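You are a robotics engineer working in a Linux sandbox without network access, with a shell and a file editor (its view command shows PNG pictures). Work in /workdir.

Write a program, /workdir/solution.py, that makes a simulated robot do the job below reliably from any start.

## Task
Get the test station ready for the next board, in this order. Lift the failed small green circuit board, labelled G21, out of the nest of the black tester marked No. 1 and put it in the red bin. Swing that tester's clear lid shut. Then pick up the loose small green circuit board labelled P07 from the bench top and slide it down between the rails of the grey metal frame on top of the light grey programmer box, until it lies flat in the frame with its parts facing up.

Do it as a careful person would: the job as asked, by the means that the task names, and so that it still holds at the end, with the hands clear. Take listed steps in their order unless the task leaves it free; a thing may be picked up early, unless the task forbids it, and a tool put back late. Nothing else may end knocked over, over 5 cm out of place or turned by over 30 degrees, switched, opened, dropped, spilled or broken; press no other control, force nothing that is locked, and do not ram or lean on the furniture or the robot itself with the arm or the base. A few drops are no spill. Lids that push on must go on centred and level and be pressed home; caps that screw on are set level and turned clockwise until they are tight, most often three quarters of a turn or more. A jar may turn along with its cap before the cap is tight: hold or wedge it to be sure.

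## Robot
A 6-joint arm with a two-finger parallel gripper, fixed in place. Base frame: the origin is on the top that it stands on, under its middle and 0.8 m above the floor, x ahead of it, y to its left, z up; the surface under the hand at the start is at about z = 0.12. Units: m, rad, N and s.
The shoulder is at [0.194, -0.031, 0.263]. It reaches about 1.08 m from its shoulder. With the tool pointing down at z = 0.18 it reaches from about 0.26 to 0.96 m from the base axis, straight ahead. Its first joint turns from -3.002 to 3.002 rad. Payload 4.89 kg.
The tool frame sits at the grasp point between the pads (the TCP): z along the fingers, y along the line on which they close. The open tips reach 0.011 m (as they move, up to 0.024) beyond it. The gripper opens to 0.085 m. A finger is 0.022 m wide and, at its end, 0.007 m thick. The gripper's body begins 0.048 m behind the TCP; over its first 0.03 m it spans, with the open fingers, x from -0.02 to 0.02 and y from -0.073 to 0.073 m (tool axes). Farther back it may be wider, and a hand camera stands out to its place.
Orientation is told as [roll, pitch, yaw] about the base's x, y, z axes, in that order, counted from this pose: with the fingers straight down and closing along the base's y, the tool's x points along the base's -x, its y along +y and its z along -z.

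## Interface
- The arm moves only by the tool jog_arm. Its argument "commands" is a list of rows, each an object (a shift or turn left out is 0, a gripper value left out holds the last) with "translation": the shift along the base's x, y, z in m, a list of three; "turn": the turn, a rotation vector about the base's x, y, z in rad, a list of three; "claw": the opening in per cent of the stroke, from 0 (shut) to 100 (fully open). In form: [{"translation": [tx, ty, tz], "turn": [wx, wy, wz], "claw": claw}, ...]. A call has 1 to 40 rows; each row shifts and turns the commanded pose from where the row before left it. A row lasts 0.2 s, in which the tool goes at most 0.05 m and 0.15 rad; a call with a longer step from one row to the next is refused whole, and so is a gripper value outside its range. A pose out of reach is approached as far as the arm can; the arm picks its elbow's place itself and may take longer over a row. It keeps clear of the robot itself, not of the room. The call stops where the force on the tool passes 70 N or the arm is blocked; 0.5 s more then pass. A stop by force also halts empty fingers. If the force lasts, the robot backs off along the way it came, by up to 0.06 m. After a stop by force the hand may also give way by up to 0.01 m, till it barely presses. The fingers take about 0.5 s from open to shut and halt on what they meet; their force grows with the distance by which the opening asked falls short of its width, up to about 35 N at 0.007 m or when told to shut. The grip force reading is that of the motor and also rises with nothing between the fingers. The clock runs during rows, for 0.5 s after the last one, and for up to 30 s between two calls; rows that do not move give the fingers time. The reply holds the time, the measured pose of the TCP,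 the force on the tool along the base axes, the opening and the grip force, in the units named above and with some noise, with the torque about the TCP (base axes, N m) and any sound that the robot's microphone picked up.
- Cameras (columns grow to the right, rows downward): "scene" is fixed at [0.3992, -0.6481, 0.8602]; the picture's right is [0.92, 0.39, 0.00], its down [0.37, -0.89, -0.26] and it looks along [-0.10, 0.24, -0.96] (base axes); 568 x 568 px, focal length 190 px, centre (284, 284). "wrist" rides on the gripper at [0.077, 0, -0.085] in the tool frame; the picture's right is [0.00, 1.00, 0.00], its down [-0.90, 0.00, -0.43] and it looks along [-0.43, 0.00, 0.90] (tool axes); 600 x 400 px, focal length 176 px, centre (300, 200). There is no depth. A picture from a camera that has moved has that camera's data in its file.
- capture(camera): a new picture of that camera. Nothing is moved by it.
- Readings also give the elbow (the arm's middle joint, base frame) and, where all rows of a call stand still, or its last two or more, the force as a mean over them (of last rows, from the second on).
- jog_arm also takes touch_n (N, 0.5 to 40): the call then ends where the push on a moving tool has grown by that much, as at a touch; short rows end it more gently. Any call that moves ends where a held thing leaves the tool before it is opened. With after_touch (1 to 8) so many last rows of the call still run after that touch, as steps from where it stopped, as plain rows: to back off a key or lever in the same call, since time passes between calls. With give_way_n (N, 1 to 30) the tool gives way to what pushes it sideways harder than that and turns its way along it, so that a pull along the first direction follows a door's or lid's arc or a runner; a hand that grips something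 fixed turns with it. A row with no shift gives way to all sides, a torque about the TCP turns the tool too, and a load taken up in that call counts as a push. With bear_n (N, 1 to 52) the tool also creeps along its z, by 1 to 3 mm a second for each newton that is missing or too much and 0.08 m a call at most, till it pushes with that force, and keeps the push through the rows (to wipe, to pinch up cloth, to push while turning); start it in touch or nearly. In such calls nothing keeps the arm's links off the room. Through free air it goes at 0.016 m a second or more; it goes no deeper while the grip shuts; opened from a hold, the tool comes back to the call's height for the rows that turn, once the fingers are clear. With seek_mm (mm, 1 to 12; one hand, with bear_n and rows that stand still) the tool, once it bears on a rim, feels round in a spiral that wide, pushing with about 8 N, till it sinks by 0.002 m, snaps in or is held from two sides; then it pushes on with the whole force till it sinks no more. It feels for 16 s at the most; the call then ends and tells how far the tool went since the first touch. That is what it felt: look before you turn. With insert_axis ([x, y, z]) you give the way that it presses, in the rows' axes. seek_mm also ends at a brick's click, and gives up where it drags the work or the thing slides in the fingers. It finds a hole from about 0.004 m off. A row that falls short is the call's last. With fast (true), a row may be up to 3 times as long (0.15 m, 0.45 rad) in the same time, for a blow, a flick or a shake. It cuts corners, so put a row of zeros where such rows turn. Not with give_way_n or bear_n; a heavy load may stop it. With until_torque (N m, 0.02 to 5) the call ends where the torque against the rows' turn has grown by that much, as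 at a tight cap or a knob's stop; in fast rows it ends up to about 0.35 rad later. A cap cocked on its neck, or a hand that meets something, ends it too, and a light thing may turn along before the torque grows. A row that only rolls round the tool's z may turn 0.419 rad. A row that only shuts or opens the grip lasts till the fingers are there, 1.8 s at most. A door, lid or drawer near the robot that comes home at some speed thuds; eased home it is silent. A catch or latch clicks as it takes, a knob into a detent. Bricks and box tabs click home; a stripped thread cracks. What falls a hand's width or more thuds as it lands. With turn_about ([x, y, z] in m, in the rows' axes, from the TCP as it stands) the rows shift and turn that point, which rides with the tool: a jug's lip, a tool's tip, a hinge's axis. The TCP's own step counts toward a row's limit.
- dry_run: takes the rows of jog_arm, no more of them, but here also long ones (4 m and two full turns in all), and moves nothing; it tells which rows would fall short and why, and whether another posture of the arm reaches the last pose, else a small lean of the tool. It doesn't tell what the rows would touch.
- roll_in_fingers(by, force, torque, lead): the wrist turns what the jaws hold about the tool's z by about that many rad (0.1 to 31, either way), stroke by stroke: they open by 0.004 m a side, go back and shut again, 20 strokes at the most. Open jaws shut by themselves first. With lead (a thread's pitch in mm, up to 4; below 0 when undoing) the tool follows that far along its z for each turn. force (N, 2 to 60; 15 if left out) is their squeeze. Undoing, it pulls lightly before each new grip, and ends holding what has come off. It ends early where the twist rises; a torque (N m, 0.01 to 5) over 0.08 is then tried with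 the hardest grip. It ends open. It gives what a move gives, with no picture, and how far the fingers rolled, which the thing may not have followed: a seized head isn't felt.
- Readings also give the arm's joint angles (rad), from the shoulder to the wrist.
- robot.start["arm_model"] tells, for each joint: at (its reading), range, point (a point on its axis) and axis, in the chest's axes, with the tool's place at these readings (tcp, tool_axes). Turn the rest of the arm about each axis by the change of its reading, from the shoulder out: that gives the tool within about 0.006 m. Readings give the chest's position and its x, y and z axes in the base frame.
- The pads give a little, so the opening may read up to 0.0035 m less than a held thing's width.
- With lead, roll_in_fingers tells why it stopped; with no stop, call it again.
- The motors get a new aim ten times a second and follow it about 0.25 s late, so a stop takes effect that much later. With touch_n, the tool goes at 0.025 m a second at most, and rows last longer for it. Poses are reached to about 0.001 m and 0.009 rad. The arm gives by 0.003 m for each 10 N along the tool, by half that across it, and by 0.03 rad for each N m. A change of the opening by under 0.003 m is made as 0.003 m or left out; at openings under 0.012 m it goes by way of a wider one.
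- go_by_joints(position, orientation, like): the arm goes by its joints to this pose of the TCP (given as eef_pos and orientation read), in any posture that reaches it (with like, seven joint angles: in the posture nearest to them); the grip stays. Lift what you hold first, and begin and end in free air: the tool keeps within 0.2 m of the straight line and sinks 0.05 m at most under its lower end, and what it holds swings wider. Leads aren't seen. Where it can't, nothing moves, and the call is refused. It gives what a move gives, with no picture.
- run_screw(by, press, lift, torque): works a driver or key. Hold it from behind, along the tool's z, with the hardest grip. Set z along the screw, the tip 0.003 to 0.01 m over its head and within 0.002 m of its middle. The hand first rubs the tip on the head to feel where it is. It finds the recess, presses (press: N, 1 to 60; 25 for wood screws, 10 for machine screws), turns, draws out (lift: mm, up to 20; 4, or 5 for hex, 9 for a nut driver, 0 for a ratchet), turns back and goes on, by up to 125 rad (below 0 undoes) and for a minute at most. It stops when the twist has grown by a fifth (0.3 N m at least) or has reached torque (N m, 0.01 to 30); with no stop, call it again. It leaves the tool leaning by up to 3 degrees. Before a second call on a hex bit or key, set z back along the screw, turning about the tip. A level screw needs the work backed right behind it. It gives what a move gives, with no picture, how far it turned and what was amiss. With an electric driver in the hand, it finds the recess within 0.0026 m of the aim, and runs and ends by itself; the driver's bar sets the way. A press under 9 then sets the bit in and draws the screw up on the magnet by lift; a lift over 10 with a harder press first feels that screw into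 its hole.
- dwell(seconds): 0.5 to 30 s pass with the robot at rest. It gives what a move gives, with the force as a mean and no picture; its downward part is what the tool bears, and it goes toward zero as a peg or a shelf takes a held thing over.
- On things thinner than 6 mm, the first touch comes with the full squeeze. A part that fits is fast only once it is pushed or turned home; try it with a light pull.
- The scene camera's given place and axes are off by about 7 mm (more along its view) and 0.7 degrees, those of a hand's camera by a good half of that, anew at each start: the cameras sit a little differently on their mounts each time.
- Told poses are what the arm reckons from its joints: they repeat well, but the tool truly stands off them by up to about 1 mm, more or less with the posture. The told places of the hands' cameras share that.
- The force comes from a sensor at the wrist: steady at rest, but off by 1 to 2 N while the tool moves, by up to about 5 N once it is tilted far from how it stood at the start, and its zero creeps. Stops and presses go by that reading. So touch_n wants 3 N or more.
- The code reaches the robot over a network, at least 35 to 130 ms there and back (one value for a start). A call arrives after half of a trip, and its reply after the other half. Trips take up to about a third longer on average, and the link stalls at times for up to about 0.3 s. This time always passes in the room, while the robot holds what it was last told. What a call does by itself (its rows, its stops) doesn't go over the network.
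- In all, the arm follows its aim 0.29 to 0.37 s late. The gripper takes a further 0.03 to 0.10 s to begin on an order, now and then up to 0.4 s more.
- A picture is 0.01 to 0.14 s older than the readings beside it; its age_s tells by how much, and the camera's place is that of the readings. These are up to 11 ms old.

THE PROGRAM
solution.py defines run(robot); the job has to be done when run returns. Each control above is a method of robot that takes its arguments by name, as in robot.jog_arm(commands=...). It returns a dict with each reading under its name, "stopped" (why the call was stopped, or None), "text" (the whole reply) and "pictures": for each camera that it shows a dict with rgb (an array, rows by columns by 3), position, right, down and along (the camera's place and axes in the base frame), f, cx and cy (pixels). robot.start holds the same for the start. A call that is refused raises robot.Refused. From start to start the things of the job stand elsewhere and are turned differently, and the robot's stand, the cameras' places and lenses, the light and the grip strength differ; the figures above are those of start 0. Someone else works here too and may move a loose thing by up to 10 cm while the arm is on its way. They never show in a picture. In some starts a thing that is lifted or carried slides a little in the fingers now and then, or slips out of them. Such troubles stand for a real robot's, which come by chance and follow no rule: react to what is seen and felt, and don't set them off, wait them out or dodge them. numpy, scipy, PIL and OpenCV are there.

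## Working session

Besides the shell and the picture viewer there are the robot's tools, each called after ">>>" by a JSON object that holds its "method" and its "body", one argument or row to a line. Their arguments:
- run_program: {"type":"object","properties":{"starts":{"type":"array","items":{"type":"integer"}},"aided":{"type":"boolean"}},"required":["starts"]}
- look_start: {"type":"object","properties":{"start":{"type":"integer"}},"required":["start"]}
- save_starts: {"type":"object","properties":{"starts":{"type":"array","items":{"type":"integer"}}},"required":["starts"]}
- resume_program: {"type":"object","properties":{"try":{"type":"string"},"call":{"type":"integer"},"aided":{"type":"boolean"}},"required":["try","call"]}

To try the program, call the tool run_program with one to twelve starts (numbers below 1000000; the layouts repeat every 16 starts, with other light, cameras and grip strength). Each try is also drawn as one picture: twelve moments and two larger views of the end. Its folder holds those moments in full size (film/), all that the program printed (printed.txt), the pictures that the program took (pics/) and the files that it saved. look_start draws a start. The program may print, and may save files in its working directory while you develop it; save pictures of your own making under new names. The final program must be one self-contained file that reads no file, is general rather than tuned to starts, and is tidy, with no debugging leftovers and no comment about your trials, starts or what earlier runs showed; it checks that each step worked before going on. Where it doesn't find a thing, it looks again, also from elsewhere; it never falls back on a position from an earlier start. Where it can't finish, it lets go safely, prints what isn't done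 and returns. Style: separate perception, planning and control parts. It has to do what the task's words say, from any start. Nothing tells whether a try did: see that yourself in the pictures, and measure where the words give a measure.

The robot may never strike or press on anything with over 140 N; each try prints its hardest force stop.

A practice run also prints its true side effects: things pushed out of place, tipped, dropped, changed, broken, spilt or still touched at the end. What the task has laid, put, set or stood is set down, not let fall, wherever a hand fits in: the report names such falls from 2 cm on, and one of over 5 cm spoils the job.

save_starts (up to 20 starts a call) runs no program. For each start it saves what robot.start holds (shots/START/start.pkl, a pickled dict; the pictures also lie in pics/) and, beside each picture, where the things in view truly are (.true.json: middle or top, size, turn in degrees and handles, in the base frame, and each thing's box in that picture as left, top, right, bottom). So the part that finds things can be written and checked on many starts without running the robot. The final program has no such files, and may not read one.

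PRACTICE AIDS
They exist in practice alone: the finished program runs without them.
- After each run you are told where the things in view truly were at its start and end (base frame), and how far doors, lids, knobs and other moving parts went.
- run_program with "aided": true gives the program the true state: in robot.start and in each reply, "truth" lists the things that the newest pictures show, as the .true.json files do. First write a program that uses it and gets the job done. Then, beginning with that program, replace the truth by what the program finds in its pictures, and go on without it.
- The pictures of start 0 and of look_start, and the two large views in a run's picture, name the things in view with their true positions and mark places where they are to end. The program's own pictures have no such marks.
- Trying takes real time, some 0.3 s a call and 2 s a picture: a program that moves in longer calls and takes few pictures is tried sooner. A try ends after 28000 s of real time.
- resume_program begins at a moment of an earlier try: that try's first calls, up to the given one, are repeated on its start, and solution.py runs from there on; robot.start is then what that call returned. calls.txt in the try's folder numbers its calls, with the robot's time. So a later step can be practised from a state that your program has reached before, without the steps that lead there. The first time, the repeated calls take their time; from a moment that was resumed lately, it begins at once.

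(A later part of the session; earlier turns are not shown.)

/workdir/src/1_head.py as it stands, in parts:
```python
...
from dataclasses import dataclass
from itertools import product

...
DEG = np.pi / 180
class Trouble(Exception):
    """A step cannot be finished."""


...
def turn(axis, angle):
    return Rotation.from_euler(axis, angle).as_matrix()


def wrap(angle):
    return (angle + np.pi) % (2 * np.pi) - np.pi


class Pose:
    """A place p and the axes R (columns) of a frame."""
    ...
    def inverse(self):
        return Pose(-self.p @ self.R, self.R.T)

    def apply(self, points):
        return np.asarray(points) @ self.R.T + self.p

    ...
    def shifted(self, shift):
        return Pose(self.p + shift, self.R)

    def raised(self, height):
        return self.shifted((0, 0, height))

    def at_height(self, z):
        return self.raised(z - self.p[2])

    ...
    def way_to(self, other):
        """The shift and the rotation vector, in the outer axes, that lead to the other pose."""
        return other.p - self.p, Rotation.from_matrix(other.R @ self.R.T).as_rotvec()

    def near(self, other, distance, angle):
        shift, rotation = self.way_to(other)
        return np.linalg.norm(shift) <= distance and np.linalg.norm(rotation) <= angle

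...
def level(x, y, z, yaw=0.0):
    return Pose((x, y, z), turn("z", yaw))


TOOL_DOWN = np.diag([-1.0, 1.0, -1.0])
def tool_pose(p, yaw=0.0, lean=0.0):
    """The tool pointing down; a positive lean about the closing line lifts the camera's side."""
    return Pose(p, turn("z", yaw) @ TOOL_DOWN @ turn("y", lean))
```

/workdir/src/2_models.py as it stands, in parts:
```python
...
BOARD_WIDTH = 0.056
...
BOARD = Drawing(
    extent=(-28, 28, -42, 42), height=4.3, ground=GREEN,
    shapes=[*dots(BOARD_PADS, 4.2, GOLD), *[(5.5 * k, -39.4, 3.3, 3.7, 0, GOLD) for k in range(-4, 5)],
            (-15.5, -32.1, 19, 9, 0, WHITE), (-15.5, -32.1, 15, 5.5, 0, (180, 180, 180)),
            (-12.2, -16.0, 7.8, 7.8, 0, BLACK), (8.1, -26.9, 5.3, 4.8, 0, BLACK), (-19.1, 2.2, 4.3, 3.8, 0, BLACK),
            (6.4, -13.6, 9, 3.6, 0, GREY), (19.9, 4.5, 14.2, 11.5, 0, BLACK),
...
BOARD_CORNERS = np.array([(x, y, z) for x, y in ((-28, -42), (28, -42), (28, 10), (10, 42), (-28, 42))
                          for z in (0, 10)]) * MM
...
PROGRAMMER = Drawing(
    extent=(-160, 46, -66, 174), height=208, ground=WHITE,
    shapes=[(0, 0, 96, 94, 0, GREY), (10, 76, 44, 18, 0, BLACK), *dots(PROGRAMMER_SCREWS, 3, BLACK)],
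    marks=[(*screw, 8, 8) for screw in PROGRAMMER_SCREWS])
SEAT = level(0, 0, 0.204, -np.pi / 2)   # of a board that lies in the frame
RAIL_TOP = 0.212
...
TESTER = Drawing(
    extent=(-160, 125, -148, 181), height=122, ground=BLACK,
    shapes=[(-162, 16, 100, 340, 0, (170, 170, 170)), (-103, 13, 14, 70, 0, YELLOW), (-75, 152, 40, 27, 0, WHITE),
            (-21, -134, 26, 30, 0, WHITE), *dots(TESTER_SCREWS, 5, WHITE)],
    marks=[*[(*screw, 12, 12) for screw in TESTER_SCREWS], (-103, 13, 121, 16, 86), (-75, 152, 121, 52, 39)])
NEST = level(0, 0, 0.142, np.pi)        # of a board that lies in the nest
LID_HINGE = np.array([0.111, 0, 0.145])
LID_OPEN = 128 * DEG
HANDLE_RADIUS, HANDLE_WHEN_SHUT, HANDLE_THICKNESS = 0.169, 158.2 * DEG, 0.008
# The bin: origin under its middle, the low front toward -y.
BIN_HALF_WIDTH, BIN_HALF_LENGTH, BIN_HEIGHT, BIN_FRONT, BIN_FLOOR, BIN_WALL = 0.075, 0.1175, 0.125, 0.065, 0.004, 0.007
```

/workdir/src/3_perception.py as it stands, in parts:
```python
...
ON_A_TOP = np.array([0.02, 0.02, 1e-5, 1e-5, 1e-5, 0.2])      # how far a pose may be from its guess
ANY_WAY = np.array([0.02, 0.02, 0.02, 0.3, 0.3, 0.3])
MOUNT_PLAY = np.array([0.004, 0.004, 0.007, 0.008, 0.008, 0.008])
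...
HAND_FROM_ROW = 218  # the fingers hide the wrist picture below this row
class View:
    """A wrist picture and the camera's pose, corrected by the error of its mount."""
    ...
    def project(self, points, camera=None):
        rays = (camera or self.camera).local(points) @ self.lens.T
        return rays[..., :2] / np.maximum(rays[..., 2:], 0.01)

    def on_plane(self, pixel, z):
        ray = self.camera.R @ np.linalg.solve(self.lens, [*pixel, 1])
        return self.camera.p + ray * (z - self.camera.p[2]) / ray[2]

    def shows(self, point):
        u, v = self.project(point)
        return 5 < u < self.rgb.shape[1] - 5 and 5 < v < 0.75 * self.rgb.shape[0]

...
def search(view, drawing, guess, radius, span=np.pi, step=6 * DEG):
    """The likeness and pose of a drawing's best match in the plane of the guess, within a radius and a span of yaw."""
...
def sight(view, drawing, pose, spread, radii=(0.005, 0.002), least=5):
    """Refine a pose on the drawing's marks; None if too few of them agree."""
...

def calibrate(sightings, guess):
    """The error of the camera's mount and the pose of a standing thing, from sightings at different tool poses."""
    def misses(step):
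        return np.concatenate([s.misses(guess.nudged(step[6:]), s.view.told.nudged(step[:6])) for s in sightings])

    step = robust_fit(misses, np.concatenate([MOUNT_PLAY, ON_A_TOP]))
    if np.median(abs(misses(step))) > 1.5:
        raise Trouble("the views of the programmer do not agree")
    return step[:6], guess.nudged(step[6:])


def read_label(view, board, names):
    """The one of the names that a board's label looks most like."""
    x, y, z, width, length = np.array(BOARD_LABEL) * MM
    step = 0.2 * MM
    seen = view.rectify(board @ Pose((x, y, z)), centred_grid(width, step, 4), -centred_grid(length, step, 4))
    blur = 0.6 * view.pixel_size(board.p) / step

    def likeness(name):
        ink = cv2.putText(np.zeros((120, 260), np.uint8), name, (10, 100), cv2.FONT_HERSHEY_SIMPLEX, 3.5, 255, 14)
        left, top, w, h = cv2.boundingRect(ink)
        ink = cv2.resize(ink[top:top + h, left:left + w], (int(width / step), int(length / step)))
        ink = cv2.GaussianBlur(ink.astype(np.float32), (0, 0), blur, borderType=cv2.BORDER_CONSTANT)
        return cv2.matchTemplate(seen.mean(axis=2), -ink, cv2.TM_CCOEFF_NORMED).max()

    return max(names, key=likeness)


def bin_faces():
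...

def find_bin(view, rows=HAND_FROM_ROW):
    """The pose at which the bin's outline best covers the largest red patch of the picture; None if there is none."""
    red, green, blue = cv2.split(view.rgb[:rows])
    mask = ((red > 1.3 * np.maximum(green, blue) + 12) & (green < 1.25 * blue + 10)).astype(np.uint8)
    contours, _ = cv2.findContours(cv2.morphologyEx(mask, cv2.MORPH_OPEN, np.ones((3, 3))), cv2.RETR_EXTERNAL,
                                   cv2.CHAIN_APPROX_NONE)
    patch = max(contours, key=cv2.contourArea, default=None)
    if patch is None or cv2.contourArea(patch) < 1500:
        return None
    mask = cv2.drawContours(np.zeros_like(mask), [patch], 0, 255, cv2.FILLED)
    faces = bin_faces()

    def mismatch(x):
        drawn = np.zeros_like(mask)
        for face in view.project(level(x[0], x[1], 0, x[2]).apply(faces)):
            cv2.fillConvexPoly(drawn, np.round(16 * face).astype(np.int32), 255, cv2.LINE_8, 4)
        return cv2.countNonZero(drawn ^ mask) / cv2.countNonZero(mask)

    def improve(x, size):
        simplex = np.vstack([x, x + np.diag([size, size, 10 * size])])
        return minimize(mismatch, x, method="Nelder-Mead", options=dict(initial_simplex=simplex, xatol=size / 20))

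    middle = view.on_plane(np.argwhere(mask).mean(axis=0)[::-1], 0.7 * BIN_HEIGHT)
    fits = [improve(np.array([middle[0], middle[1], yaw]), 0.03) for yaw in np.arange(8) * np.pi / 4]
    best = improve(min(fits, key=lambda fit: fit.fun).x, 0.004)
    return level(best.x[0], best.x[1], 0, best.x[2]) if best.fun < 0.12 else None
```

View /workdir/view/a.png

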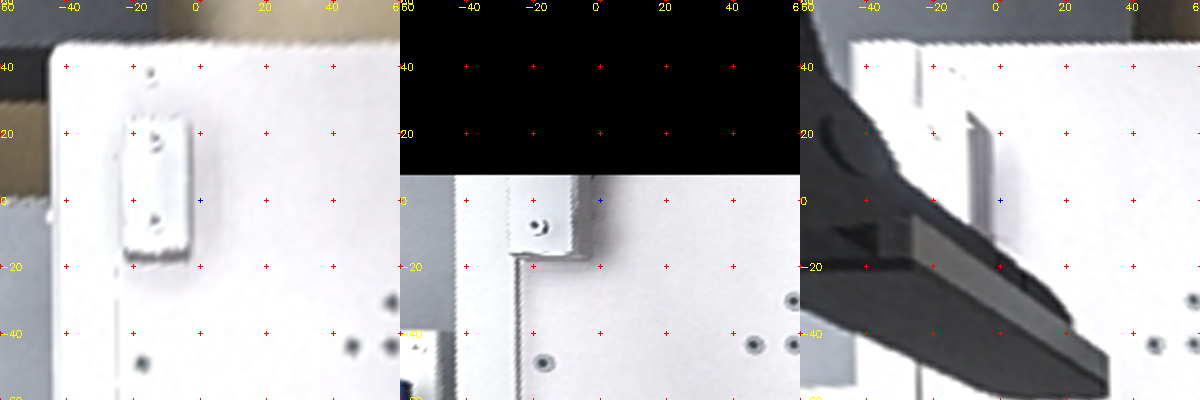

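```bash
cd /workdir; python - <<'E'
import re
s=open('src/2_models.py').read()
s=s.replace('''BIN_HALF_WIDTH, BIN_HALF_LENGTH, BIN_HEIGHT, BIN_FRONT, BIN_FLOOR, BIN_WALL = 0.075, 0.1175, 0.125, 0.065, 0.004, 0.007

''','''BIN_HALF_WIDTH, BIN_HALF_LENGTH, BIN_HEIGHT, BIN_FRONT, BIN_FLOOR = 0.075, 0.1175, 0.125, 0.065, 0.004
BIN_INSIDE = np.array([0.068, 0.103])   # half width and half length of the free space

# What stands in the way, as upright boxes: x from, x to, y from, y to, top.
PROGRAMMER_BOXES = [
    (-0.175, 0.048, -0.072, 0.178, 0.200),      # the case
    (-0.130, 0.020, 0.178, 0.202, 0.130),       # its switches
    (-0.044, 0.044, -0.030, 0.030, 0.204),      # the frame's floor and rails
    (-0.048, 0.048, -0.047, -0.030, RAIL_TOP), (-0.048, 0.048, 0.030, 0.047, RAIL_TOP),
    (-0.048, -0.044, -0.047, 0.047, RAIL_TOP), (0.044, 0.048, -0.047, 0.047, RAIL_TOP),
    (-0.040, 0.048, 0.055, 0.097, 0.212),       # the plate beside it
    (0.075, 0.282, -0.160, 0.118, 0.092),       # the interface box, its leads, its plugs and its lever
    (0.110, 0.250, 0.118, 0.162, 0.060), (0.170, 0.290, -0.160, -0.020, 0.180), (0.060, 0.130, -0.140, -0.050, 0.278),
    (-0.450, 0.190, 0.675, 1.000, 0.135),       # tester No. 2 and its open lid
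    (0.160, 0.340, 0.700, 0.960, 0.280)]
TESTER_BOXES = [(-0.300, 0.130, -0.150, 0.185, 0.121), (-0.050, 0.066, -0.095, 0.105, 0.131),
                (-0.020, 0.020, -0.040, 0.040, 0.142)]
OPEN_LID_BOXES = [(0.110, 0.200, -0.125, 0.125, 0.230), (0.200, 0.270, -0.125, 0.125, 0.275)]
SHUT_LID_BOXES = [(-0.060, 0.130, -0.125, 0.125, 0.212)]
BIN_BOXES = [(-0.075, 0.075, -0.1175, 0.1175, BIN_FLOOR),
             (-0.075, -0.068, -0.1175, 0.1175, BIN_HEIGHT), (0.068, 0.075, -0.1175, 0.1175, BIN_HEIGHT),
             (-0.075, 0.075, -0.1175, -0.110, BIN_FRONT), (-0.075, 0.075, 0.103, 0.1175, BIN_HEIGHT)]

# The robot.
STROKE = 0.085
FINGER_HALF_WIDTH = 0.011
BASE_AXIS = np.array([0.06, 0.0])
WRIST_BEHIND_TCP, WRIST_LINKS, WRIST_RADIUS = 0.242, (0.100, 0.127), 0.045
CAMERA_IN_TOOL = np.array([0.077, 0, -0.085])


def tip_reach(opening):
    """How far the fingertips lie beyond the TCP."""
    return np.interp(opening, (0, 0.038, 0.056, 0.065, 0.073, 0.085), (0.0238, 0.0228, 0.0199, 0.0178, 0.0155, 0.0108))


def box_surface(*sides, gap=0.008):
    axes = [np.linspace(low, high, int((high - low) / gap) + 2) for low, high in sides]
    points = np.array(list(product(*axes)))
    return points[np.isclose(points[:, :, None], sides).any(axis=(1, 2))]


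@cache
def hand_points(opening):
    """Points on the outside of the hand, in the tool's axes."""
    half, tip, linkage = opening / 2, tip_reach(opening), 0.058 + 0.18 * opening
    finger = box_surface((-FINGER_HALF_WIDTH, FINGER_HALF_WIDTH), (half, half + 0.008), (tip - 0.04, tip))
    return np.vstack([finger, finger * (1, -1, 1),
                      box_surface((-0.02, 0.02), (-linkage, linkage), (-0.095, -0.02)),
                      box_surface((-0.04, 0.04), (-0.04, 0.04), (-0.2, -0.06), gap=0.016),
                      box_surface((-0.057, -0.037), (-0.018, 0.018), (-0.13, -0.085)),      # connector
                      box_surface((0.04, 0.08), (-0.013, 0.013), (-0.135, -0.09)),          # camera and its bracket
                      box_surface((0.08, 0.107), (-0.013, 0.013), (-0.125, -0.081))])

''')
open('src/2_models.py','w').write(s)
s=open('src/1_head.py').read()
s=s.replace('from itertools import product','from functools import cache\nfrom itertools import islice, product')
s=s.replace('''    """A step cannot be finished."""
''','''    """Something did not go as planned."""
''')
open('src/1_head.py','w').write(s)

s=open('src/3_perception.py').read()
a=s.index('def calibrate(')
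s=s[:a]+'''def sight_programmer(view, guess):
    """Sight the programmer through a camera that is not yet calibrated, and so may be off in height."""
    sightings = []
    for height in (0, 0.009, -0.009, 0.018, -0.018):
        _, pose = search(view, PROGRAMMER, guess.raised(height), 0.03, span=6 * DEG, step=2 * DEG)
        sightings.append(sight(view, PROGRAMMER, pose, NEARLY_LEVEL, radii=(0.007, 0.004, 0.002), least=9))
    return max(filter(None, sightings), key=lambda seen: len(seen.points), default=None)


'''+s[a:]
s=s.replace('''ANY_WAY =''','''NEARLY_LEVEL = np.array([0.02, 0.02, 0.02, 0.015, 0.015, 0.2])
IN_THE_FINGERS = np.array([0.0003, 0.01, 0.005, 0.15, 0.005, 0.003])
ANY_WAY =''')
a=s.index('def read_label(')
s=s[:a]+'''def green_spots(view):
    """The middles (pixels) of the green patches in a picture, the largest first."""
    red, green, blue = cv2.split(cv2.GaussianBlur(view.rgb, (0, 0), 1.5))
    mask = ((green > red + 1) & (green > 1.08 * blue + 4)).astype(np.uint8)
    mask = cv2.morphologyEx(mask, cv2.MORPH_CLOSE, np.ones((7, 7)))
    _, _, stats, middles = cv2.connectedComponentsWithStats(mask)
    areas = stats[1:, cv2.CC_STAT_AREA]
    return [middles[1 + i] for i in np.argsort(-areas)[:8] if areas[i] > 80]


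def sight_board(view, guess, radius, span=np.pi):
    """The pose of a board that lies, parts up, about in the plane of the guess; None if there is none."""
    likeness, pose = search(view, BOARD, guess, radius, span)
    if likeness < 0.4:
        return None
    free = sight(view, BOARD, pose, ANY_WAY)
    flat = sight(view, BOARD, pose, ON_A_TOP)
    if flat and (not free or free.pose.near(flat.pose, 0.015 * view.camera.local(pose.p)[2] + 0.002, 6 * DEG)):
        return flat.pose
    return free and free.pose


def sight_held_board(view, guess):
    """The pose of the board in the fingers, where it may have slid or swung from the guess; None if it is not seen."""
    swings = [guess @ Pose(R=turn("x", angle * DEG)) for angle in (0, -12, 12, -24, 24, -36, 36)]
    found = sorted((search(view, BOARD, pose, 0.025, span=0) for pose in swings), key=lambda item: -item[0])
    for _, pose in found[:3]:
        pose = pose.shifted(-pose.R[:, 0] * guess.local(pose.p)[0])
        seen = sight(view, BOARD, pose, IN_THE_FINGERS, radii=(0.006, 0.004, 0.002))
        if seen:
            return seen.pose
    return None


'''+s[a:]
a=s.index('def find_bin(')
s=s[:a]+'''def find_bin(view, rows=HAND_FROM_ROW, known=None):
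    """The pose at which the bin's outline best covers the largest red patch above a row of the picture.

    A known pose is kept unless another one fits clearly better. None if there is neither."""
    red, green, blue = cv2.split(view.rgb[:rows])
    mask = ((red > 1.3 * np.maximum(green, blue) + 12) & (green < 1.25 * blue + 10)).astype(np.uint8)
    contours, _ = cv2.findContours(cv2.morphologyEx(mask, cv2.MORPH_OPEN, np.ones((3, 3))), cv2.RETR_EXTERNAL,
                                   cv2.CHAIN_APPROX_NONE)
    patch = max(contours, key=cv2.contourArea, default=None)
    if patch is None or cv2.contourArea(patch) < 1500:
        return known
    mask = cv2.drawContours(np.zeros_like(mask), [patch], 0, 255, cv2.FILLED)
    faces = bin_faces()

    def mismatch(x):
        drawn = np.zeros_like(mask)
        for face in view.project(level(x[0], x[1], 0, x[2]).apply(faces)):
            cv2.fillConvexPoly(drawn, np.round(16 * face).astype(np.int32), 255, cv2.LINE_8, 4)
        return cv2.countNonZero(drawn ^ mask) / cv2.countNonZero(mask)

    def improve(x, size):
        simplex = np.vstack([x, x + np.diag([size, size, 10 * size])])
        return minimize(mismatch, x, method="Nelder-Mead", options=dict(initial_simplex=simplex, xatol=size / 20))

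    middle = view.on_plane(np.argwhere(mask).mean(axis=0)[::-1], 0.7 * BIN_HEIGHT)
    fits = [improve(np.array([middle[0], middle[1], yaw]), 0.03) for yaw in np.arange(8) * np.pi / 4]
    best = improve(min(fits, key=lambda fit: fit.fun).x, 0.004)
    if best.fun > 0.12 or (known and mismatch([*known.p[:2], known.yaw]) < best.fun + 0.06):
        return known
    return level(best.x[0], best.x[1], 0, best.x[2])


'''
open('src/3_perception.py','w').write(s)
E
cat > src/4_planning.py <<'E'
# ---------------------------------------------------------------------------------------------------------------------
# Planning
# ---------------------------------------------------------------------------------------------------------------------

OPEN_FOR_BOARD = BOARD_WIDTH + 0.011
SHUT_ON_BOARD = BOARD_WIDTH - 0.007


@dataclass
class Scene:
    """What is known of the bench."""
    programmer: Pose = None
    tester: Pose = None
    bin: Pose = None
    lid_shut: bool = False

    def groups(self):
        groups = [(self.programmer, PROGRAMMER_BOXES), (self.bin, BIN_BOXES),
                  (self.tester, TESTER_BOXES + (SHUT_LID_BOXES if self.lid_shut else OPEN_LID_BOXES))]
        return [(pose, boxes) for pose, boxes in groups if pose]

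    def distances(self, points):
        """From each point to the nearest box; 0 inside one."""
        squares = np.full(len(points), 1.0)
        for pose, boxes in self.groups():
            x, y, z = pose.local(points).T
            for x0, x1, y0, y1, top in boxes:
                squares = np.minimum(squares, (x - np.clip(x, x0, x1)) ** 2 + (y - np.clip(y, y0, y1)) ** 2
                                     + np.maximum(z - top, 0) ** 2)
        return np.sqrt(squares)

    def height_at(self, point):
        tops = [0.0]
        for pose, boxes in self.groups():
            x, y, _ = pose.local(point)
            tops += [top for x0, x1, y0, y1, top in boxes if x0 <= x <= x1 and y0 <= y <= y1]
        return max(tops)

    def first_hit(self, eye, target):
        """Where the line from the eye to a target on the bench first meets something."""
        line = np.linspace(eye, target, 300)
        return line[np.argmax((self.distances(line) == 0) | (np.arange(300) == 299))]

    def clearance(self, tool, body):
        """The least distance of the wrist and of the body's points (tool axes) from the things on the bench."""
        return min(self.distances(tool.apply(body)).min(), self.distances(wrist_joints(tool)).min() - WRIST_RADIUS)

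    def in_bin(self, point):
        local = self.bin.local(point)
        return abs(local[0]) < BIN_HALF_WIDTH and abs(local[1]) < BIN_HALF_LENGTH and local[2] < BIN_FRONT


def polar(point):
    x, y = point[:2] - BASE_AXIS
    return np.array([np.hypot(x, y), np.arctan2(y, x)])


def wrist_joints(tool):
    """The middles of the three wrist joints at a pose of the tool."""
    centre = tool.apply((0, 0, -WRIST_BEHIND_TCP))
    radius, bearing = polar(centre)
    sideways = turn("z", bearing - np.arcsin(min(WRIST_LINKS[1] / radius, 1)))[:, 1]
    inward = np.cross(sideways, tool.R[:, 2])
    second = centre + WRIST_LINKS[0] * inward / np.linalg.norm(inward)
    return np.array([centre, second, second - WRIST_LINKS[1] * sideways])


def crowding(tool):
    """How far the wrist comes too near to the robot's stand."""
    return max(0.0, 0.30 - polar(tool.apply((0, 0, -WRIST_BEHIND_TCP)))[0])


def body_points(opening, held=None):
    points = hand_points(round(opening, 3))
    return np.vstack([points, held.apply(BOARD_CORNERS)]) if held else points


def sweep(start, goal, yaw_turn):
    """Poses on a curve round the base from start to goal, on which the tool turns about the vertical by yaw_turn."""
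    rest = Rotation.from_matrix((turn("z", yaw_turn) @ start.R).T @ goal.R).as_rotvec()
    length = np.linalg.norm(goal.p[:2] - start.p[:2])
    count = int(np.clip(max(length / 0.04, (abs(yaw_turn) + np.linalg.norm(rest)) / 0.14) + 1, 1, 30))
    poses = []
    for t in np.linspace(0, 1, count + 1):
        radius, bearing = (1 - t) * polar(start.p) + t * polar(goal.p)
        x, y = BASE_AXIS + radius * np.array([np.cos(bearing), np.sin(bearing)])
        poses.append(Pose((x, y, 0), turn("z", t * yaw_turn) @ start.R @ Rotation.from_rotvec(t * rest).as_matrix()))
    return poses


def plan_routes(scene, start, goal, body):
    """Ways to a goal: straight up, across as low as is clear, straight down. The shorter turn of the wrist first."""
    short = wrap(goal.yaw - start.yaw)
    for yaw_turn in (short, short - np.copysign(2 * np.pi, short)):
        across = sweep(start, goal, yaw_turn)
        margin = np.clip(min(scene.clearance(start, body), scene.clearance(goal, body)), 0.012, 0.02) - 0.001
        height = max(start.p[2], goal.p[2])
        for pose in across:
            while scene.clearance(pose.at_height(height), body) < margin:
                height += 0.01
        for extra in (0, 0.15):
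            yield [pose.at_height(height + extra) for pose in across] + [goal]


def viewpoint(target, height, yaw=0.0):
    """The tool pose that puts the camera above a target."""
    tool = tool_pose((target[0], target[1], height), yaw)
    return tool.shifted(-tool.R[:, 0] * (CAMERA_IN_TOOL[0] - 0.1 * (height - target[2])))


def grasp_in_board(side, lean, along, depth):
    """The tool in a board's axes, the fingers shut on its long edges and their lowest corner at a depth under it."""
    tips = tool_pose((0, along, FINGER_HALF_WIDTH * abs(np.sin(lean)) - depth), np.pi / 2 + side, lean)
    return tips @ Pose((0, 0, -tip_reach(BOARD_WIDTH)))


def plan_grasps(scene, board, best_lean=0.0, depth=0.0):
    """Grasps (tool in the board's axes) that keep clear of other things, the best first."""
    body, rated = body_points(OPEN_FOR_BOARD), []
    for side, lean, along in product((0, np.pi), np.arange(-36, 37, 6) * DEG, (-0.016, -0.004, -0.028)):
        grasp = grasp_in_board(side, lean, along, depth)
        tool = board @ grasp
        room = scene.clearance(tool.raised(0.012), body)
        if room > 0.004:
            cost = (abs(lean - best_lean) / (12 * DEG) + 0.2 * side + 50 * abs(along + 0.016)
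                    + 300 * max(0.0, 0.012 - room) + 100 * crowding(tool))
            rated.append((cost, grasp))
    return [grasp for _, grasp in sorted(rated, key=lambda item: item[0])]


def plan_bin_poses(scene, held):
    """Tool poses in the bin's axes at which the held board is down in the bin and the hand clear of it, best first."""
    body, board, rated = body_points(OPEN_FOR_BOARD, held), held.apply(BOARD_CORNERS), []
    for side, swing, lean, roll, gap in product((0, np.pi), np.array([0, -15, 15]) * DEG, np.arange(-12, 37, 4) * DEG,
                                                np.array([0, -8, 8]) * DEG, (0.001, 0.008, 0.02)):
        tool = tool_pose((0, 0, 0), side + swing, lean) @ Pose(R=turn("x", roll))
        tool = tool.raised(BIN_FLOOR + gap - tool.apply(body)[:, 2].min())
        points = tool.apply(body)
        sunk = points[points[:, 2] < BIN_HEIGHT + 0.005, :2]
        low, high = -BIN_INSIDE - sunk.min(axis=0), BIN_INSIDE - sunk.max(axis=0)
        slack = min(high - low) / 2
        fall = tool.apply(board)[::2, 2].mean() - BIN_FLOOR
        if slack < 0.004 or fall > 0.04:
            continue
        margin = min(slack, 0.009)
        for x, y in product(*np.linspace(low + margin, high - margin, 3).T):
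            pose = tool.shifted((x, y, 0))
            room = min(x - low[0], high[0] - x, y - low[1], high[1] - y, 0.02)
            cost = 60 * gap + 300 * max(0.0, fall - 0.016) - 50 * room + abs(roll) + 100 * crowding(scene.bin @ pose)
            rated.append((cost, pose))
    rated.sort(key=lambda item: item[0])
    return (pose for _, pose in rated if scene.clearance((scene.bin @ pose).raised(0.005), body) > 0.004)


def handle_pose(scene, lid_angle):
    """The tool round the lid's handle; it leans toward the robot, and with the lid while that is far open."""
    around = HANDLE_WHEN_SHUT - lid_angle
    bar = LID_HINGE + HANDLE_RADIUS * np.array([np.cos(around), 0, np.sin(around)])
    with_lid = np.interp(lid_angle, (30 * DEG, LID_OPEN), (0, 30 * DEG))
    axes = turn("y", with_lid) @ tool_pose(bar, -np.pi / 2, -20 * DEG).R
    return scene.tester @ Pose(bar, axes) @ Pose((0, 0, -0.012))


E
cat > src/5_control.py <<'E'
# ---------------------------------------------------------------------------------------------------------------------
# Control
# ---------------------------------------------------------------------------------------------------------------------

FAST, GENTLE, CREEP = 0.048, 0.02, 0.003    # m a row
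ROW_TURN, ROWS_IN_A_CALL = 0.145, 40
GIVE = 0.0003                               # m for each N along the tool


def rows_between(poses, step, step_turn=ROW_TURN):
    rows = []
    for before, after in zip(poses, poses[1:]):
        shift, rotation = before.way_to(after)
        count = int(np.ceil(max(np.linalg.norm(shift) / step, np.linalg.norm(rotation) / step_turn)))
        rows += [dict(translation=(shift / count).tolist(), turn=(rotation / count).tolist()) for _ in range(count)]
    return rows


class Arm:
    """Moves the robot and keeps its latest readings."""

    def __init__(self, robot):
        self.robot = robot
        self.held = None    # the pose of the held board in the tool's axes
        self.clicks = 0
        self.read(robot.start)

    def read(self, reply):
        self.pose = Pose(reply["eef_pos"], Rotation.from_euler("xyz", reply["orientation"]).as_matrix() @ TOOL_DOWN)
        self.opening, self.force = reply["opening"], np.array(reply["force"])
        self.clicks += any("heard" in line and "click" in line for line in reply["text"].splitlines())
        if self.held and not self.grips(BOARD_WIDTH):
            self.held = None
            raise Trouble("the board slipped out of the fingers")
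        return reply["stopped"]

    def grips(self, width):
        return abs(self.opening - width) < 0.004

    def picture(self):
        return self.robot.capture(camera="wrist")["pictures"]["wrist"]

    def reaches(self, poses):
        rows = rows_between([self.pose, *poses], np.inf, np.inf) or [dict(translation=[0, 0, 0])]
        try:
            return "would fall short" not in self.robot.dry_run(commands=rows)["text"]
        except self.robot.Refused:
            return False

    def run_rows(self, rows, **options):
        for first in range(0, len(rows), ROWS_IN_A_CALL):
            stopped = self.read(self.robot.jog_arm(commands=rows[first:first + ROWS_IN_A_CALL], **options))
            if stopped:
                return stopped
        return None

    def move(self, poses, step=FAST):
        """Go through free air along the poses."""
        stopped = self.run_rows(rows_between([self.pose, *poses], step))
        if stopped or not self.pose.near(poses[-1], 0.005, 2 * DEG):
            raise Trouble(f"the arm did not get through ({stopped or 'out of reach'})")

    def feel(self, pose, step=CREEP, force=3):
        """Go toward a pose till something is touched; returns how far short of the pose the tool stopped."""
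        self.run_rows(rows_between([self.pose, pose], step), touch_n=force)
        return np.linalg.norm(pose.p - self.pose.p)

    def guide(self, poses, step=GENTLE):
        """Shift the arm's aim as the poses do, however far a load has pushed the tool off it."""
        stopped = self.run_rows(rows_between(poses, step))
        if stopped:
            raise Trouble(f"the arm was stopped ({stopped})")

    def set_fingers(self, opening):
        self.run_rows([dict(claw=100 * opening / STROKE)])

    def let_go(self, opening):
        self.held = None
        self.set_fingers(opening)


E
cat > src/6_job.py <<'E'
# ---------------------------------------------------------------------------------------------------------------------
# The job
# ---------------------------------------------------------------------------------------------------------------------

FAILED, NEXT = "G21", "P07"
ATTEMPTS = 5
STATION_VIEWS = [(0.27, -0.50), (0.15, -0.50), (0.38, -0.35), (0.45, -0.10)]
BENCH_VIEWS = [(0.46, -0.04), (0.46, 0.14), (0.44, -0.22), (0.56, 0.0), (0.36, 0.0)]
CALIBRATION_VIEWS = [((0.04, 0.05, 0.30), 0), ((0.01, 0, 0.26), 0), ((-0.06, 0.02, 0.28), -179), ((0, -0.02, 0.30), -90)]
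TESTER_FROM_PROGRAMMER = level(-0.137, -0.266, 0)
OVER_PROGRAMMER = np.array([-0.09, 0.06, 0.255])   # boards are carried low over its flat top


class Job:
    def __init__(self, robot):
        self.arm = Arm(robot)
        self.scene = Scene()
        self.mount = np.zeros(6)
        self.last_known = {}

    # Moving and looking

    def body(self):
        return body_points(max(self.arm.opening, OPEN_FOR_BOARD), self.arm.held)

    def route(self, goal, then=()):
        """A way to the goal that the arm can follow and go on from through further poses; None if there is none."""
        routes = plan_routes(self.scene, self.arm.pose, goal, self.body())
        return next((route for route in routes if self.arm.reaches([*route, *then])), None)

    def follow(self, route):
        self.arm.move(route, GENTLE * 2 if self.arm.held else FAST)

    def travel(self, goal):
        route = self.route(goal)
        if route:
            self.follow(route)
        return bool(route)

    def look(self):
        return View(self.arm.picture(), self.mount)

    def views_from(self, poses):
        return (self.look() for pose in poses if self.travel(pose))

    def views_of(self, target, rise):
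        """Pictures from above a target, with the tool turned as it is and then other ways."""
        yaws = self.arm.pose.yaw + np.array([0, 90, -90, 180]) * DEG
        poses = [viewpoint(target, max(target[2] + rise, 0.26), yaw) for yaw in yaws]
        return self.views_from(pose for pose in poses
                               if not crowding(pose) and self.scene.clearance(pose, self.body()) > 0.02)

    def back_off(self):
        """Get the hand up and away from whatever it is at."""
        if not self.arm.held and self.arm.opening < OPEN_FOR_BOARD - 0.012:
            self.arm.set_fingers(self.arm.opening + 0.012)
        self.arm.move([self.arm.pose.at_height(max(self.arm.pose.p[2] + 0.02, 0.28))], GENTLE)

    # Finding the things

    def survey(self):
        self.find_programmer()
        self.find_bin()
        self.find_tester()

    def find_programmer(self):
        """Find the programmer, and calibrate the wrist camera on its screws."""
        for view in self.views_from(tool_pose((x, y, 0.45)) for x, y in STATION_VIEWS):
            likeness, guess = search(view, PROGRAMMER, level(*view.camera.p[:2], 0), 0.25)
            if likeness < 0.5:
                continue
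            self.scene.programmer = guess
            poses = [guess @ tool_pose(place, yaw * DEG) for place, yaw in CALIBRATION_VIEWS]
            sightings = [seen for close in self.views_from(poses) if (seen := sight_programmer(close, guess))]
            if len(sightings) >= 3:
                self.mount, self.scene.programmer = calibrate(sightings, guess)
                return
            self.scene.programmer = None
        raise Trouble("the programmer was not found")

    def find_tester(self):
        guess = self.scene.programmer @ TESTER_FROM_PROGRAMMER
        poses = [guess @ tool_pose((x, y, z), yaw * DEG)
                 for x, y, z, yaw in ((0, -0.02, 0.33, -90), (0.02, 0, 0.35, 0), (0, 0.02, 0.40, -90))]
        for view in self.views_from(poses):
            _, pose = search(view, TESTER, guess, 0.06, span=12 * DEG, step=2 * DEG)
            seen = sight(view, TESTER, pose, ON_A_TOP, least=4)
            if seen:
                self.scene.tester = seen.pose
                self.last_known[FAILED] = seen.pose @ NEST
                return
        raise Trouble("tester No. 1 was not found")

    def find_bin(self):
        for view in self.views_from(tool_pose((x, y, 0.40)) for x, y in BENCH_VIEWS):
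            rough = find_bin(view)
            if rough:
                self.scene.bin = rough
                for close in self.views_of(rough.p, 0.34):
                    self.scene.bin = find_bin(close) or rough
                    break
                return
        raise Trouble("the red bin was not found")

    def note_bin(self, view, rows=HAND_FROM_ROW):
        """Check the bin's place in a picture; tells whether it has been moved."""
        known = self.scene.bin
        self.scene.bin = find_bin(view, rows, known)
        return self.scene.bin is not known

    def board_in(self, view, name):
        """The pose of the named board in a picture, or None."""
        places = [self.scene.first_hit(view.camera.p, view.on_plane(spot, 0)) for spot in green_spots(view)]
        guesses = [level(*place[:2], self.scene.height_at(place)) for place in places]
        for guess in ([self.last_known[name]] if name in self.last_known else []) + guesses:
            board = view.shows(guess.p) and sight_board(view, guess, 0.04)
            if board and read_label(view, board, (FAILED, NEXT)) == name:
                self.last_known[name] = board
                return board
        return None

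    def find_board(self, name):
        """Look for a board from here, then where it was last, then all over the bench and the station."""
        def views():
            yield self.look()
            if name in self.last_known:
                yield from islice(self.views_of(self.last_known[name].p, 0.14), 2)
            yield from self.views_from(tool_pose((x, y, 0.32)) for x, y in BENCH_VIEWS + STATION_VIEWS[:2])

        for view in views():
            board = self.board_in(view, name)
            if board:
                return board
        raise Trouble(f"board {name} was not found")

    def note_held(self):
        """Measure how the board sits in the fingers; returns the picture."""
        view = self.look()
        board = sight_held_board(view, self.arm.pose @ self.arm.held)
        if not board:
            raise Trouble("the board was not seen in the fingers")
        self.arm.held = self.arm.pose.inverse() @ board
        return view

    # Handling boards

    def pick(self, name, board):
        """Take a board by its long edges and lift it clear."""
        arm = self.arm
        in_nest = board.near(self.scene.tester @ NEST, 0.008, 8 * DEG)
        grasps = plan_grasps(self.scene, board, -12 * DEG if name == FAILED else 0, 0.004 if in_nest else 0)
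        arm.set_fingers(OPEN_FOR_BOARD)
        for grasp in grasps[:15]:
            route = self.route((board @ grasp).raised(0.06), then=[board @ grasp])
            if route:
                break
        else:
            raise Trouble(f"there is no room to take board {name}")
        self.follow(route[:-1])
        if not in_nest and self.note_bin(self.look()):
            raise Trouble("the bin has been moved")
        for height in (0.06, 0.02):
            arm.move([(board @ grasp).raised(height)], GENTLE)
            seen = sight_board(self.look(), board, 0.015, span=12 * DEG)
            if not seen:
                raise Trouble(f"board {name} has been moved")
            board = self.last_known[name] = seen
        tool = board @ grasp
        arm.move([tool.raised(0.012)], GENTLE)
        closing = tip_reach(BOARD_WIDTH) - tip_reach(OPEN_FOR_BOARD)
        if in_nest:
            short = arm.feel(tool)
        else:
            short = arm.feel(tool.raised(-closing - 0.003)) - 0.003
            arm.move([arm.pose.raised(closing + 0.0004)])
        if short > 0.003:
            raise Trouble(f"the fingers did not get down beside board {name}")
        arm.set_fingers(SHUT_ON_BOARD)
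        if not arm.grips(BOARD_WIDTH):
            raise Trouble(f"the fingers missed board {name}")
        arm.held = arm.pose.inverse() @ board
        arm.move([arm.pose.raised(0.03)], 2 * CREEP)
        self.note_held()

    def carry_over_programmer(self, axes):
        if not self.travel(Pose(self.scene.programmer.apply(OVER_PROGRAMMER), axes)):
            raise Trouble("there is no way over the programmer")

    def put_in_bin(self):
        arm, scene = self.arm, self.scene
        if scene.tester.local(arm.pose.p)[1] < 0.2:
            self.carry_over_programmer(arm.pose.R)
        for _ in range(ATTEMPTS):
            planned_for = arm.held
            for spot in islice(plan_bin_poses(scene, arm.held), 25):
                tool = scene.bin @ spot
                route = self.route(tool.raised(BIN_HEIGHT + 0.03), then=[tool])
                if route:
                    break
            else:
                raise Trouble("the hand does not get into the bin")
            self.follow(route)
            view = self.note_held()
            board_from_row = view.project((arm.pose @ arm.held).apply(BOARD_CORNERS))[:, 1].min()
            bin_moved = self.note_bin(view, int(min(board_from_row - 4, HAND_FROM_ROW)))
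            if not bin_moved and arm.held.near(planned_for, 0.004, 5 * DEG):
                break
        if arm.feel(tool, 2 * CREEP, force=4) > 0.015:
            raise Trouble("the hand touched the bin on the way in")
        self.last_known[FAILED] = level(*(arm.pose @ arm.held).p[:2], BIN_FLOOR, (arm.pose @ arm.held).yaw)
        arm.let_go(OPEN_FOR_BOARD)
        arm.move([arm.pose.raised(BIN_HEIGHT + 0.03)], GENTLE)

    def put_in_frame(self):
        arm, scene = self.arm, self.scene

        def over_seat(height):
            """The tool with the board level over the frame and the fingertips at a height over the rails."""
            tool = scene.programmer @ SEAT @ arm.held.inverse()
            return tool.raised(RAIL_TOP + height - tool.apply(hand_points(BOARD_WIDTH))[:, 2].min())

        if not self.travel(over_seat(0.025)):
            raise Trouble("there is no way to the frame")
        for _ in range(ATTEMPTS):
            self.note_held()
            arm.move([over_seat(0.006)], 2 * CREEP)
            short = arm.feel(over_seat(-0.002))
            self.note_held()
            off = (scene.programmer @ SEAT).inverse() @ arm.pose @ arm.held
            if short < 0.005 and np.hypot(*off.p[:2]) < 0.0008 and abs(off.yaw) < 0.7 * DEG and off.tilt < 4 * DEG:
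                break
            arm.move([arm.pose.raised(0.008)], 2 * CREEP)
        else:
            raise Trouble("the board could not be lined up with the frame")
        self.last_known[NEXT] = scene.programmer @ SEAT
        arm.let_go(BOARD_WIDTH + 0.007)
        arm.move([arm.pose.raised(0.05)], GENTLE)

    def deliver(self, name, put, arrived):
        """Fetch a board and put it away, until it is seen to have arrived."""
        for _ in range(ATTEMPTS + 2):
            try:
                if not self.arm.held:
                    board = self.find_board(name)
                    if arrived(board):
                        return
                    self.pick(name, board)
                put()
            except Trouble as trouble:
                print(f"{name}: {trouble}")
                self.back_off()
        if self.arm.held or not arrived(self.find_board(name)):
            raise Trouble(f"board {name} could not be put away")

    # The three steps

    def reject_failed_board(self):
        self.deliver(FAILED, self.put_in_bin, lambda board: self.scene.in_bin(board.p))

    def take_handle(self, lid_angle):
        arm, tool = self.arm, handle_pose(self.scene, lid_angle)
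        before = tool @ Pose((0, 0, -0.08))
        arm.set_fingers(0.024)
        if not self.travel(before):
            raise Trouble("the lid's handle is out of reach")
        if arm.feel(tool, 2 * CREEP, force=5) < 0.004:
            arm.set_fingers(0)
            if arm.grips(HANDLE_THICKNESS):
                return True
        self.leave_handle()
        return False

    def leave_handle(self):
        self.arm.set_fingers(0.026)
        self.arm.move([self.arm.pose @ Pose((0, 0, -0.08))], GENTLE)

    def swing_and_latch(self, lid_angle):
        """Lead the lid down by its handle and press it home; tells whether the catch has taken."""
        arm, scene = self.arm, self.scene
        arm.guide([handle_pose(scene, angle) for angle in np.linspace(lid_angle, 3 * DEG, 32)])
        clicks = arm.clicks
        for angle in np.arange(3, -7, -0.75) * DEG:
            arm.guide([handle_pose(scene, angle), handle_pose(scene, angle - 0.75 * DEG)])
            if arm.clicks > clicks or arm.force[2] > 48:
                break
        home = arm.pose.p[2] < handle_pose(scene, 0.7 * DEG).p[2]
        arm.guide([arm.pose, arm.pose.raised(0.8 * GIVE * max(arm.force[2], 0))])
        return arm.clicks > clicks or home

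    def shut_lid(self):
        for lid_angle in (LID_OPEN, LID_OPEN, 3 * DEG, LID_OPEN, 3 * DEG):
            if self.take_handle(lid_angle):
                try:
                    self.scene.lid_shut = self.swing_and_latch(lid_angle)
                except Trouble as trouble:
                    print(f"lid: {trouble}")
                self.leave_handle()
                if self.scene.lid_shut:
                    return
        raise Trouble("the lid did not latch")

    def seated(self, board):
        off = (self.scene.programmer @ SEAT).inverse() @ board
        return abs(off.p[:2]).max() < 0.003 and abs(off.p[2]) < 0.002 and abs(off.yaw) < 4 * DEG and off.tilt < 4 * DEG

    def load_programmer(self):
        self.travel(tool_pose((*BENCH_VIEWS[2], 0.32)))
        self.deliver(NEXT, self.put_in_frame, self.seated)

    def finish(self):
        """Set down whatever is still held and take the hand clear."""
        arm = self.arm
        if arm.held:
            board = arm.pose @ arm.held
            arm.feel(arm.pose.raised(self.scene.height_at(board.p) - board.p[2] - 0.003), 2 * CREEP)
            arm.let_go(OPEN_FOR_BOARD)
        arm.move([arm.pose.at_height(max(arm.pose.p[2], 0.38))])


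def run(robot):
    job = Job(robot)
    to_do = [(job.survey, "find the station"), (job.reject_failed_board, f"put board {FAILED} in the red bin"),
             (job.shut_lid, "shut the tester's lid"), (job.load_programmer, f"put board {NEXT} in the programmer")]
    try:
        while to_do:
            to_do[0][0]()
            to_do.pop(0)
        print("The job is done.")
    except (Trouble, robot.Refused) as trouble:
        print(f"Stopped: {trouble}. Not done: {'; '.join(words for _, words in to_do)}.")
    try:
        job.finish()
    except (Trouble, robot.Refused) as trouble:
        print(f"The hand could not be taken clear: {trouble}.")
E
cat > dev/dbg.py <<'E'


# ==== development wrapper ====
import functools as _ft, time as _time, sys as _sys
_LOG = []
def _sp(v):
    if isinstance(v, Pose): return '<%.4f %.4f %.4f yaw %.1f tilt %.1f>' % (*v.p, v.yaw / DEG, v.tilt / DEG)
    if isinstance(v, Sighting): return 'S%d%s' % (len(v.points), _sp(v.pose))
    if isinstance(v, View): return 'view'
    if isinstance(v, np.ndarray): return np.array2string(v, precision=4, suppress_small=True) if v.size < 10 else 'arr'
    if isinstance(v, (float, np.floating)): return '%.4f' % v
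    if isinstance(v, (list, tuple)): return '[' + ', '.join(_sp(x) for x in v[-2:]) + ']' + (str(len(v)) if len(v) > 2 else '')
    return str(v)[:40] if not callable(v) and not isinstance(v, (Job, Arm, Scene, Drawing)) else '.'
def _trace(owner, name):
    f = owner[name] if isinstance(owner, dict) else getattr(owner, name)
    @_ft.wraps(f)
    def g(*a, **k):
        try: r = f(*a, **k)
        except Trouble as e:
            _LOG.append(f'{name} RAISED {e}'); raise
        _LOG.append(f'{name}({", ".join(_sp(x) for x in a if _sp(x) not in (".", "view"))}) -> {_sp(r)}'); return r
    if isinstance(owner, dict): owner[name] = g
    else: setattr(owner, name, g)
for _n in ('calibrate', 'sight_programmer', 'sight_board', 'sight_held_board', 'find_bin', 'read_label'): _trace(globals(), _n)
for _n in ('find_tester', 'pick', 'put_in_bin', 'put_in_frame', 'take_handle', 'swing_and_latch', 'seated', 'find_board'): _trace(Job, _n)
_trace(Arm, 'feel')
class _Spy:
    def __init__(s, r): s._r = r; s.start = r.start; s.Refused = r.Refused; s.n = 0; s.pics = 0
    def __getattr__(s, name):
        f = getattr(s._r, name)
        def g(**k):
            rep = f(**k); s.n += 1
            if name == 'dry_run':
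                if 'would fall short' in rep['text']: _LOG.append(f'  #{s.n} dry n={len(k["commands"])} ' + rep['text'].replace('\n', ' ')[:110])
            elif name == 'capture':
                s.pics += 1
                _LOG.append(f'  #{s.n} pic {s.pics} ' + ' '.join('%s %s %s %s' % (t['name'][:7], t['centre'], t.get('yaw'), t.get('tilt') or '') for t in rep.get('truth') or [] if t['name'] in ('circuit board', 'reject bin')))
            else:
                _LOG.append(f'  #{s.n} t={rep["time"]:.1f} n={len(k.get("commands", []))} {rep["eef_pos"]} {[round(x / DEG) for x in rep["orientation"]]} F{rep["force"]} op {rep["opening"]} ' + (rep['stopped'] or '')[:150] + ' '.join(l for l in rep['text'].split('\n') if 'heard' in l))
            return rep
        return g
_run, _print = run, print
def print(*a):
    _LOG.append('PRINT ' + ' '.join(map(str, a))); _print(*a)
def run(robot):
    try: _run(_Spy(robot))
    finally: open('log.txt', 'w').write('\n'.join(_LOG) + '\n')
E
cat > mk.sh <<'E'
#!/bin/sh
# mk.sh [final]
cd /workdir; cat src/[1-6]_*.py > solution.py
[ "$1" = final ] || cat dev/dbg.py $1 >> solution.py
python -m py_compile solution.py
E
chmod +x mk.sh; ./mk.sh; wc -l solution.py
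```

```text
1086 solution.py
```

>>> {"method": "run_program", "body": {
  "starts": [0],
  "aided": true
}}

```text
start 0: the program ran to its end; ended at 131 s after 93 calls; force stops 0; side effects: none; picture: runs/011_start0/film.png
truly, at the start (base frame, m): circuit board middle [0.164, -0.728, 0.147], turned 180.0 degrees; reject bin middle [0.461, 0.007, 0.063], turned 64.0 degrees; far tester lid middle [0.35, -0.727, 0.202], turned to 128.0 degrees (shut 0.0, open 128.0); circuit board middle [0.436, -0.177, 0.005], turned -26.0 degrees; programmer nest top [0.301, -0.462, 0.204], turned -90.0 degrees
truly, at the end (base frame, m): reject bin middle [0.461, 0.007, 0.063], turned 64.0 degrees; far tester lid middle [0.183, -0.727, 0.169], turned to -0.0 degrees (shut 0.0, open 128.0); circuit board middle [0.301, -0.461, 0.209], turned -90.0 degrees; programmer nest top [0.301, -0.462, 0.204], turned -90.0 degrees; far tester probe nest middle [0.175, -0.716, 0.129], slid to -0.0 (shut 0.0, open 0.004); tray clamp pad middle [0.282, -0.901, 0.439], slid to -0.0 (shut 0.0, open 0.02)
truly, parts that move: far tester lid turns from 0 (shut) to 128 (open) degrees: 128 at the start, -0 to 128 on the way, -0 at the end; far tester probe nest slides from 0 (shut) to 4 (open) mm: -0 at the start, -0 to -0 on the way, -0 at the end; tray clamp pad slides from 0 (shut) to 20 (open) mm: -0 at the start, -0 to -0 on the way, -0 at the end; far tester power switch turns from 0 (shut) to 90 (open) degrees: 90 at the start, 90 to 90 on the way, 90 at the end; programmer power switch turns from 0 (shut) to 90 (open) degrees: 90 at the start, 90 to 90 on the way, 90 at the end; near tester lid turns from 0 (shut) to 128 (open) degrees: 128 at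 the start, 128 to 128 on the way, 128 at the end; near tester probe nest slides from 0 (shut) to 4 (open) mm: -0 at the start, -0 to -0 on the way, -0 at the end; far tester start button slides from 0 (shut) to 4 (open) mm: -0 at the start, -0 to -0 on the way, -0 at the end
P07: the bin has been moved
The job is done.
```

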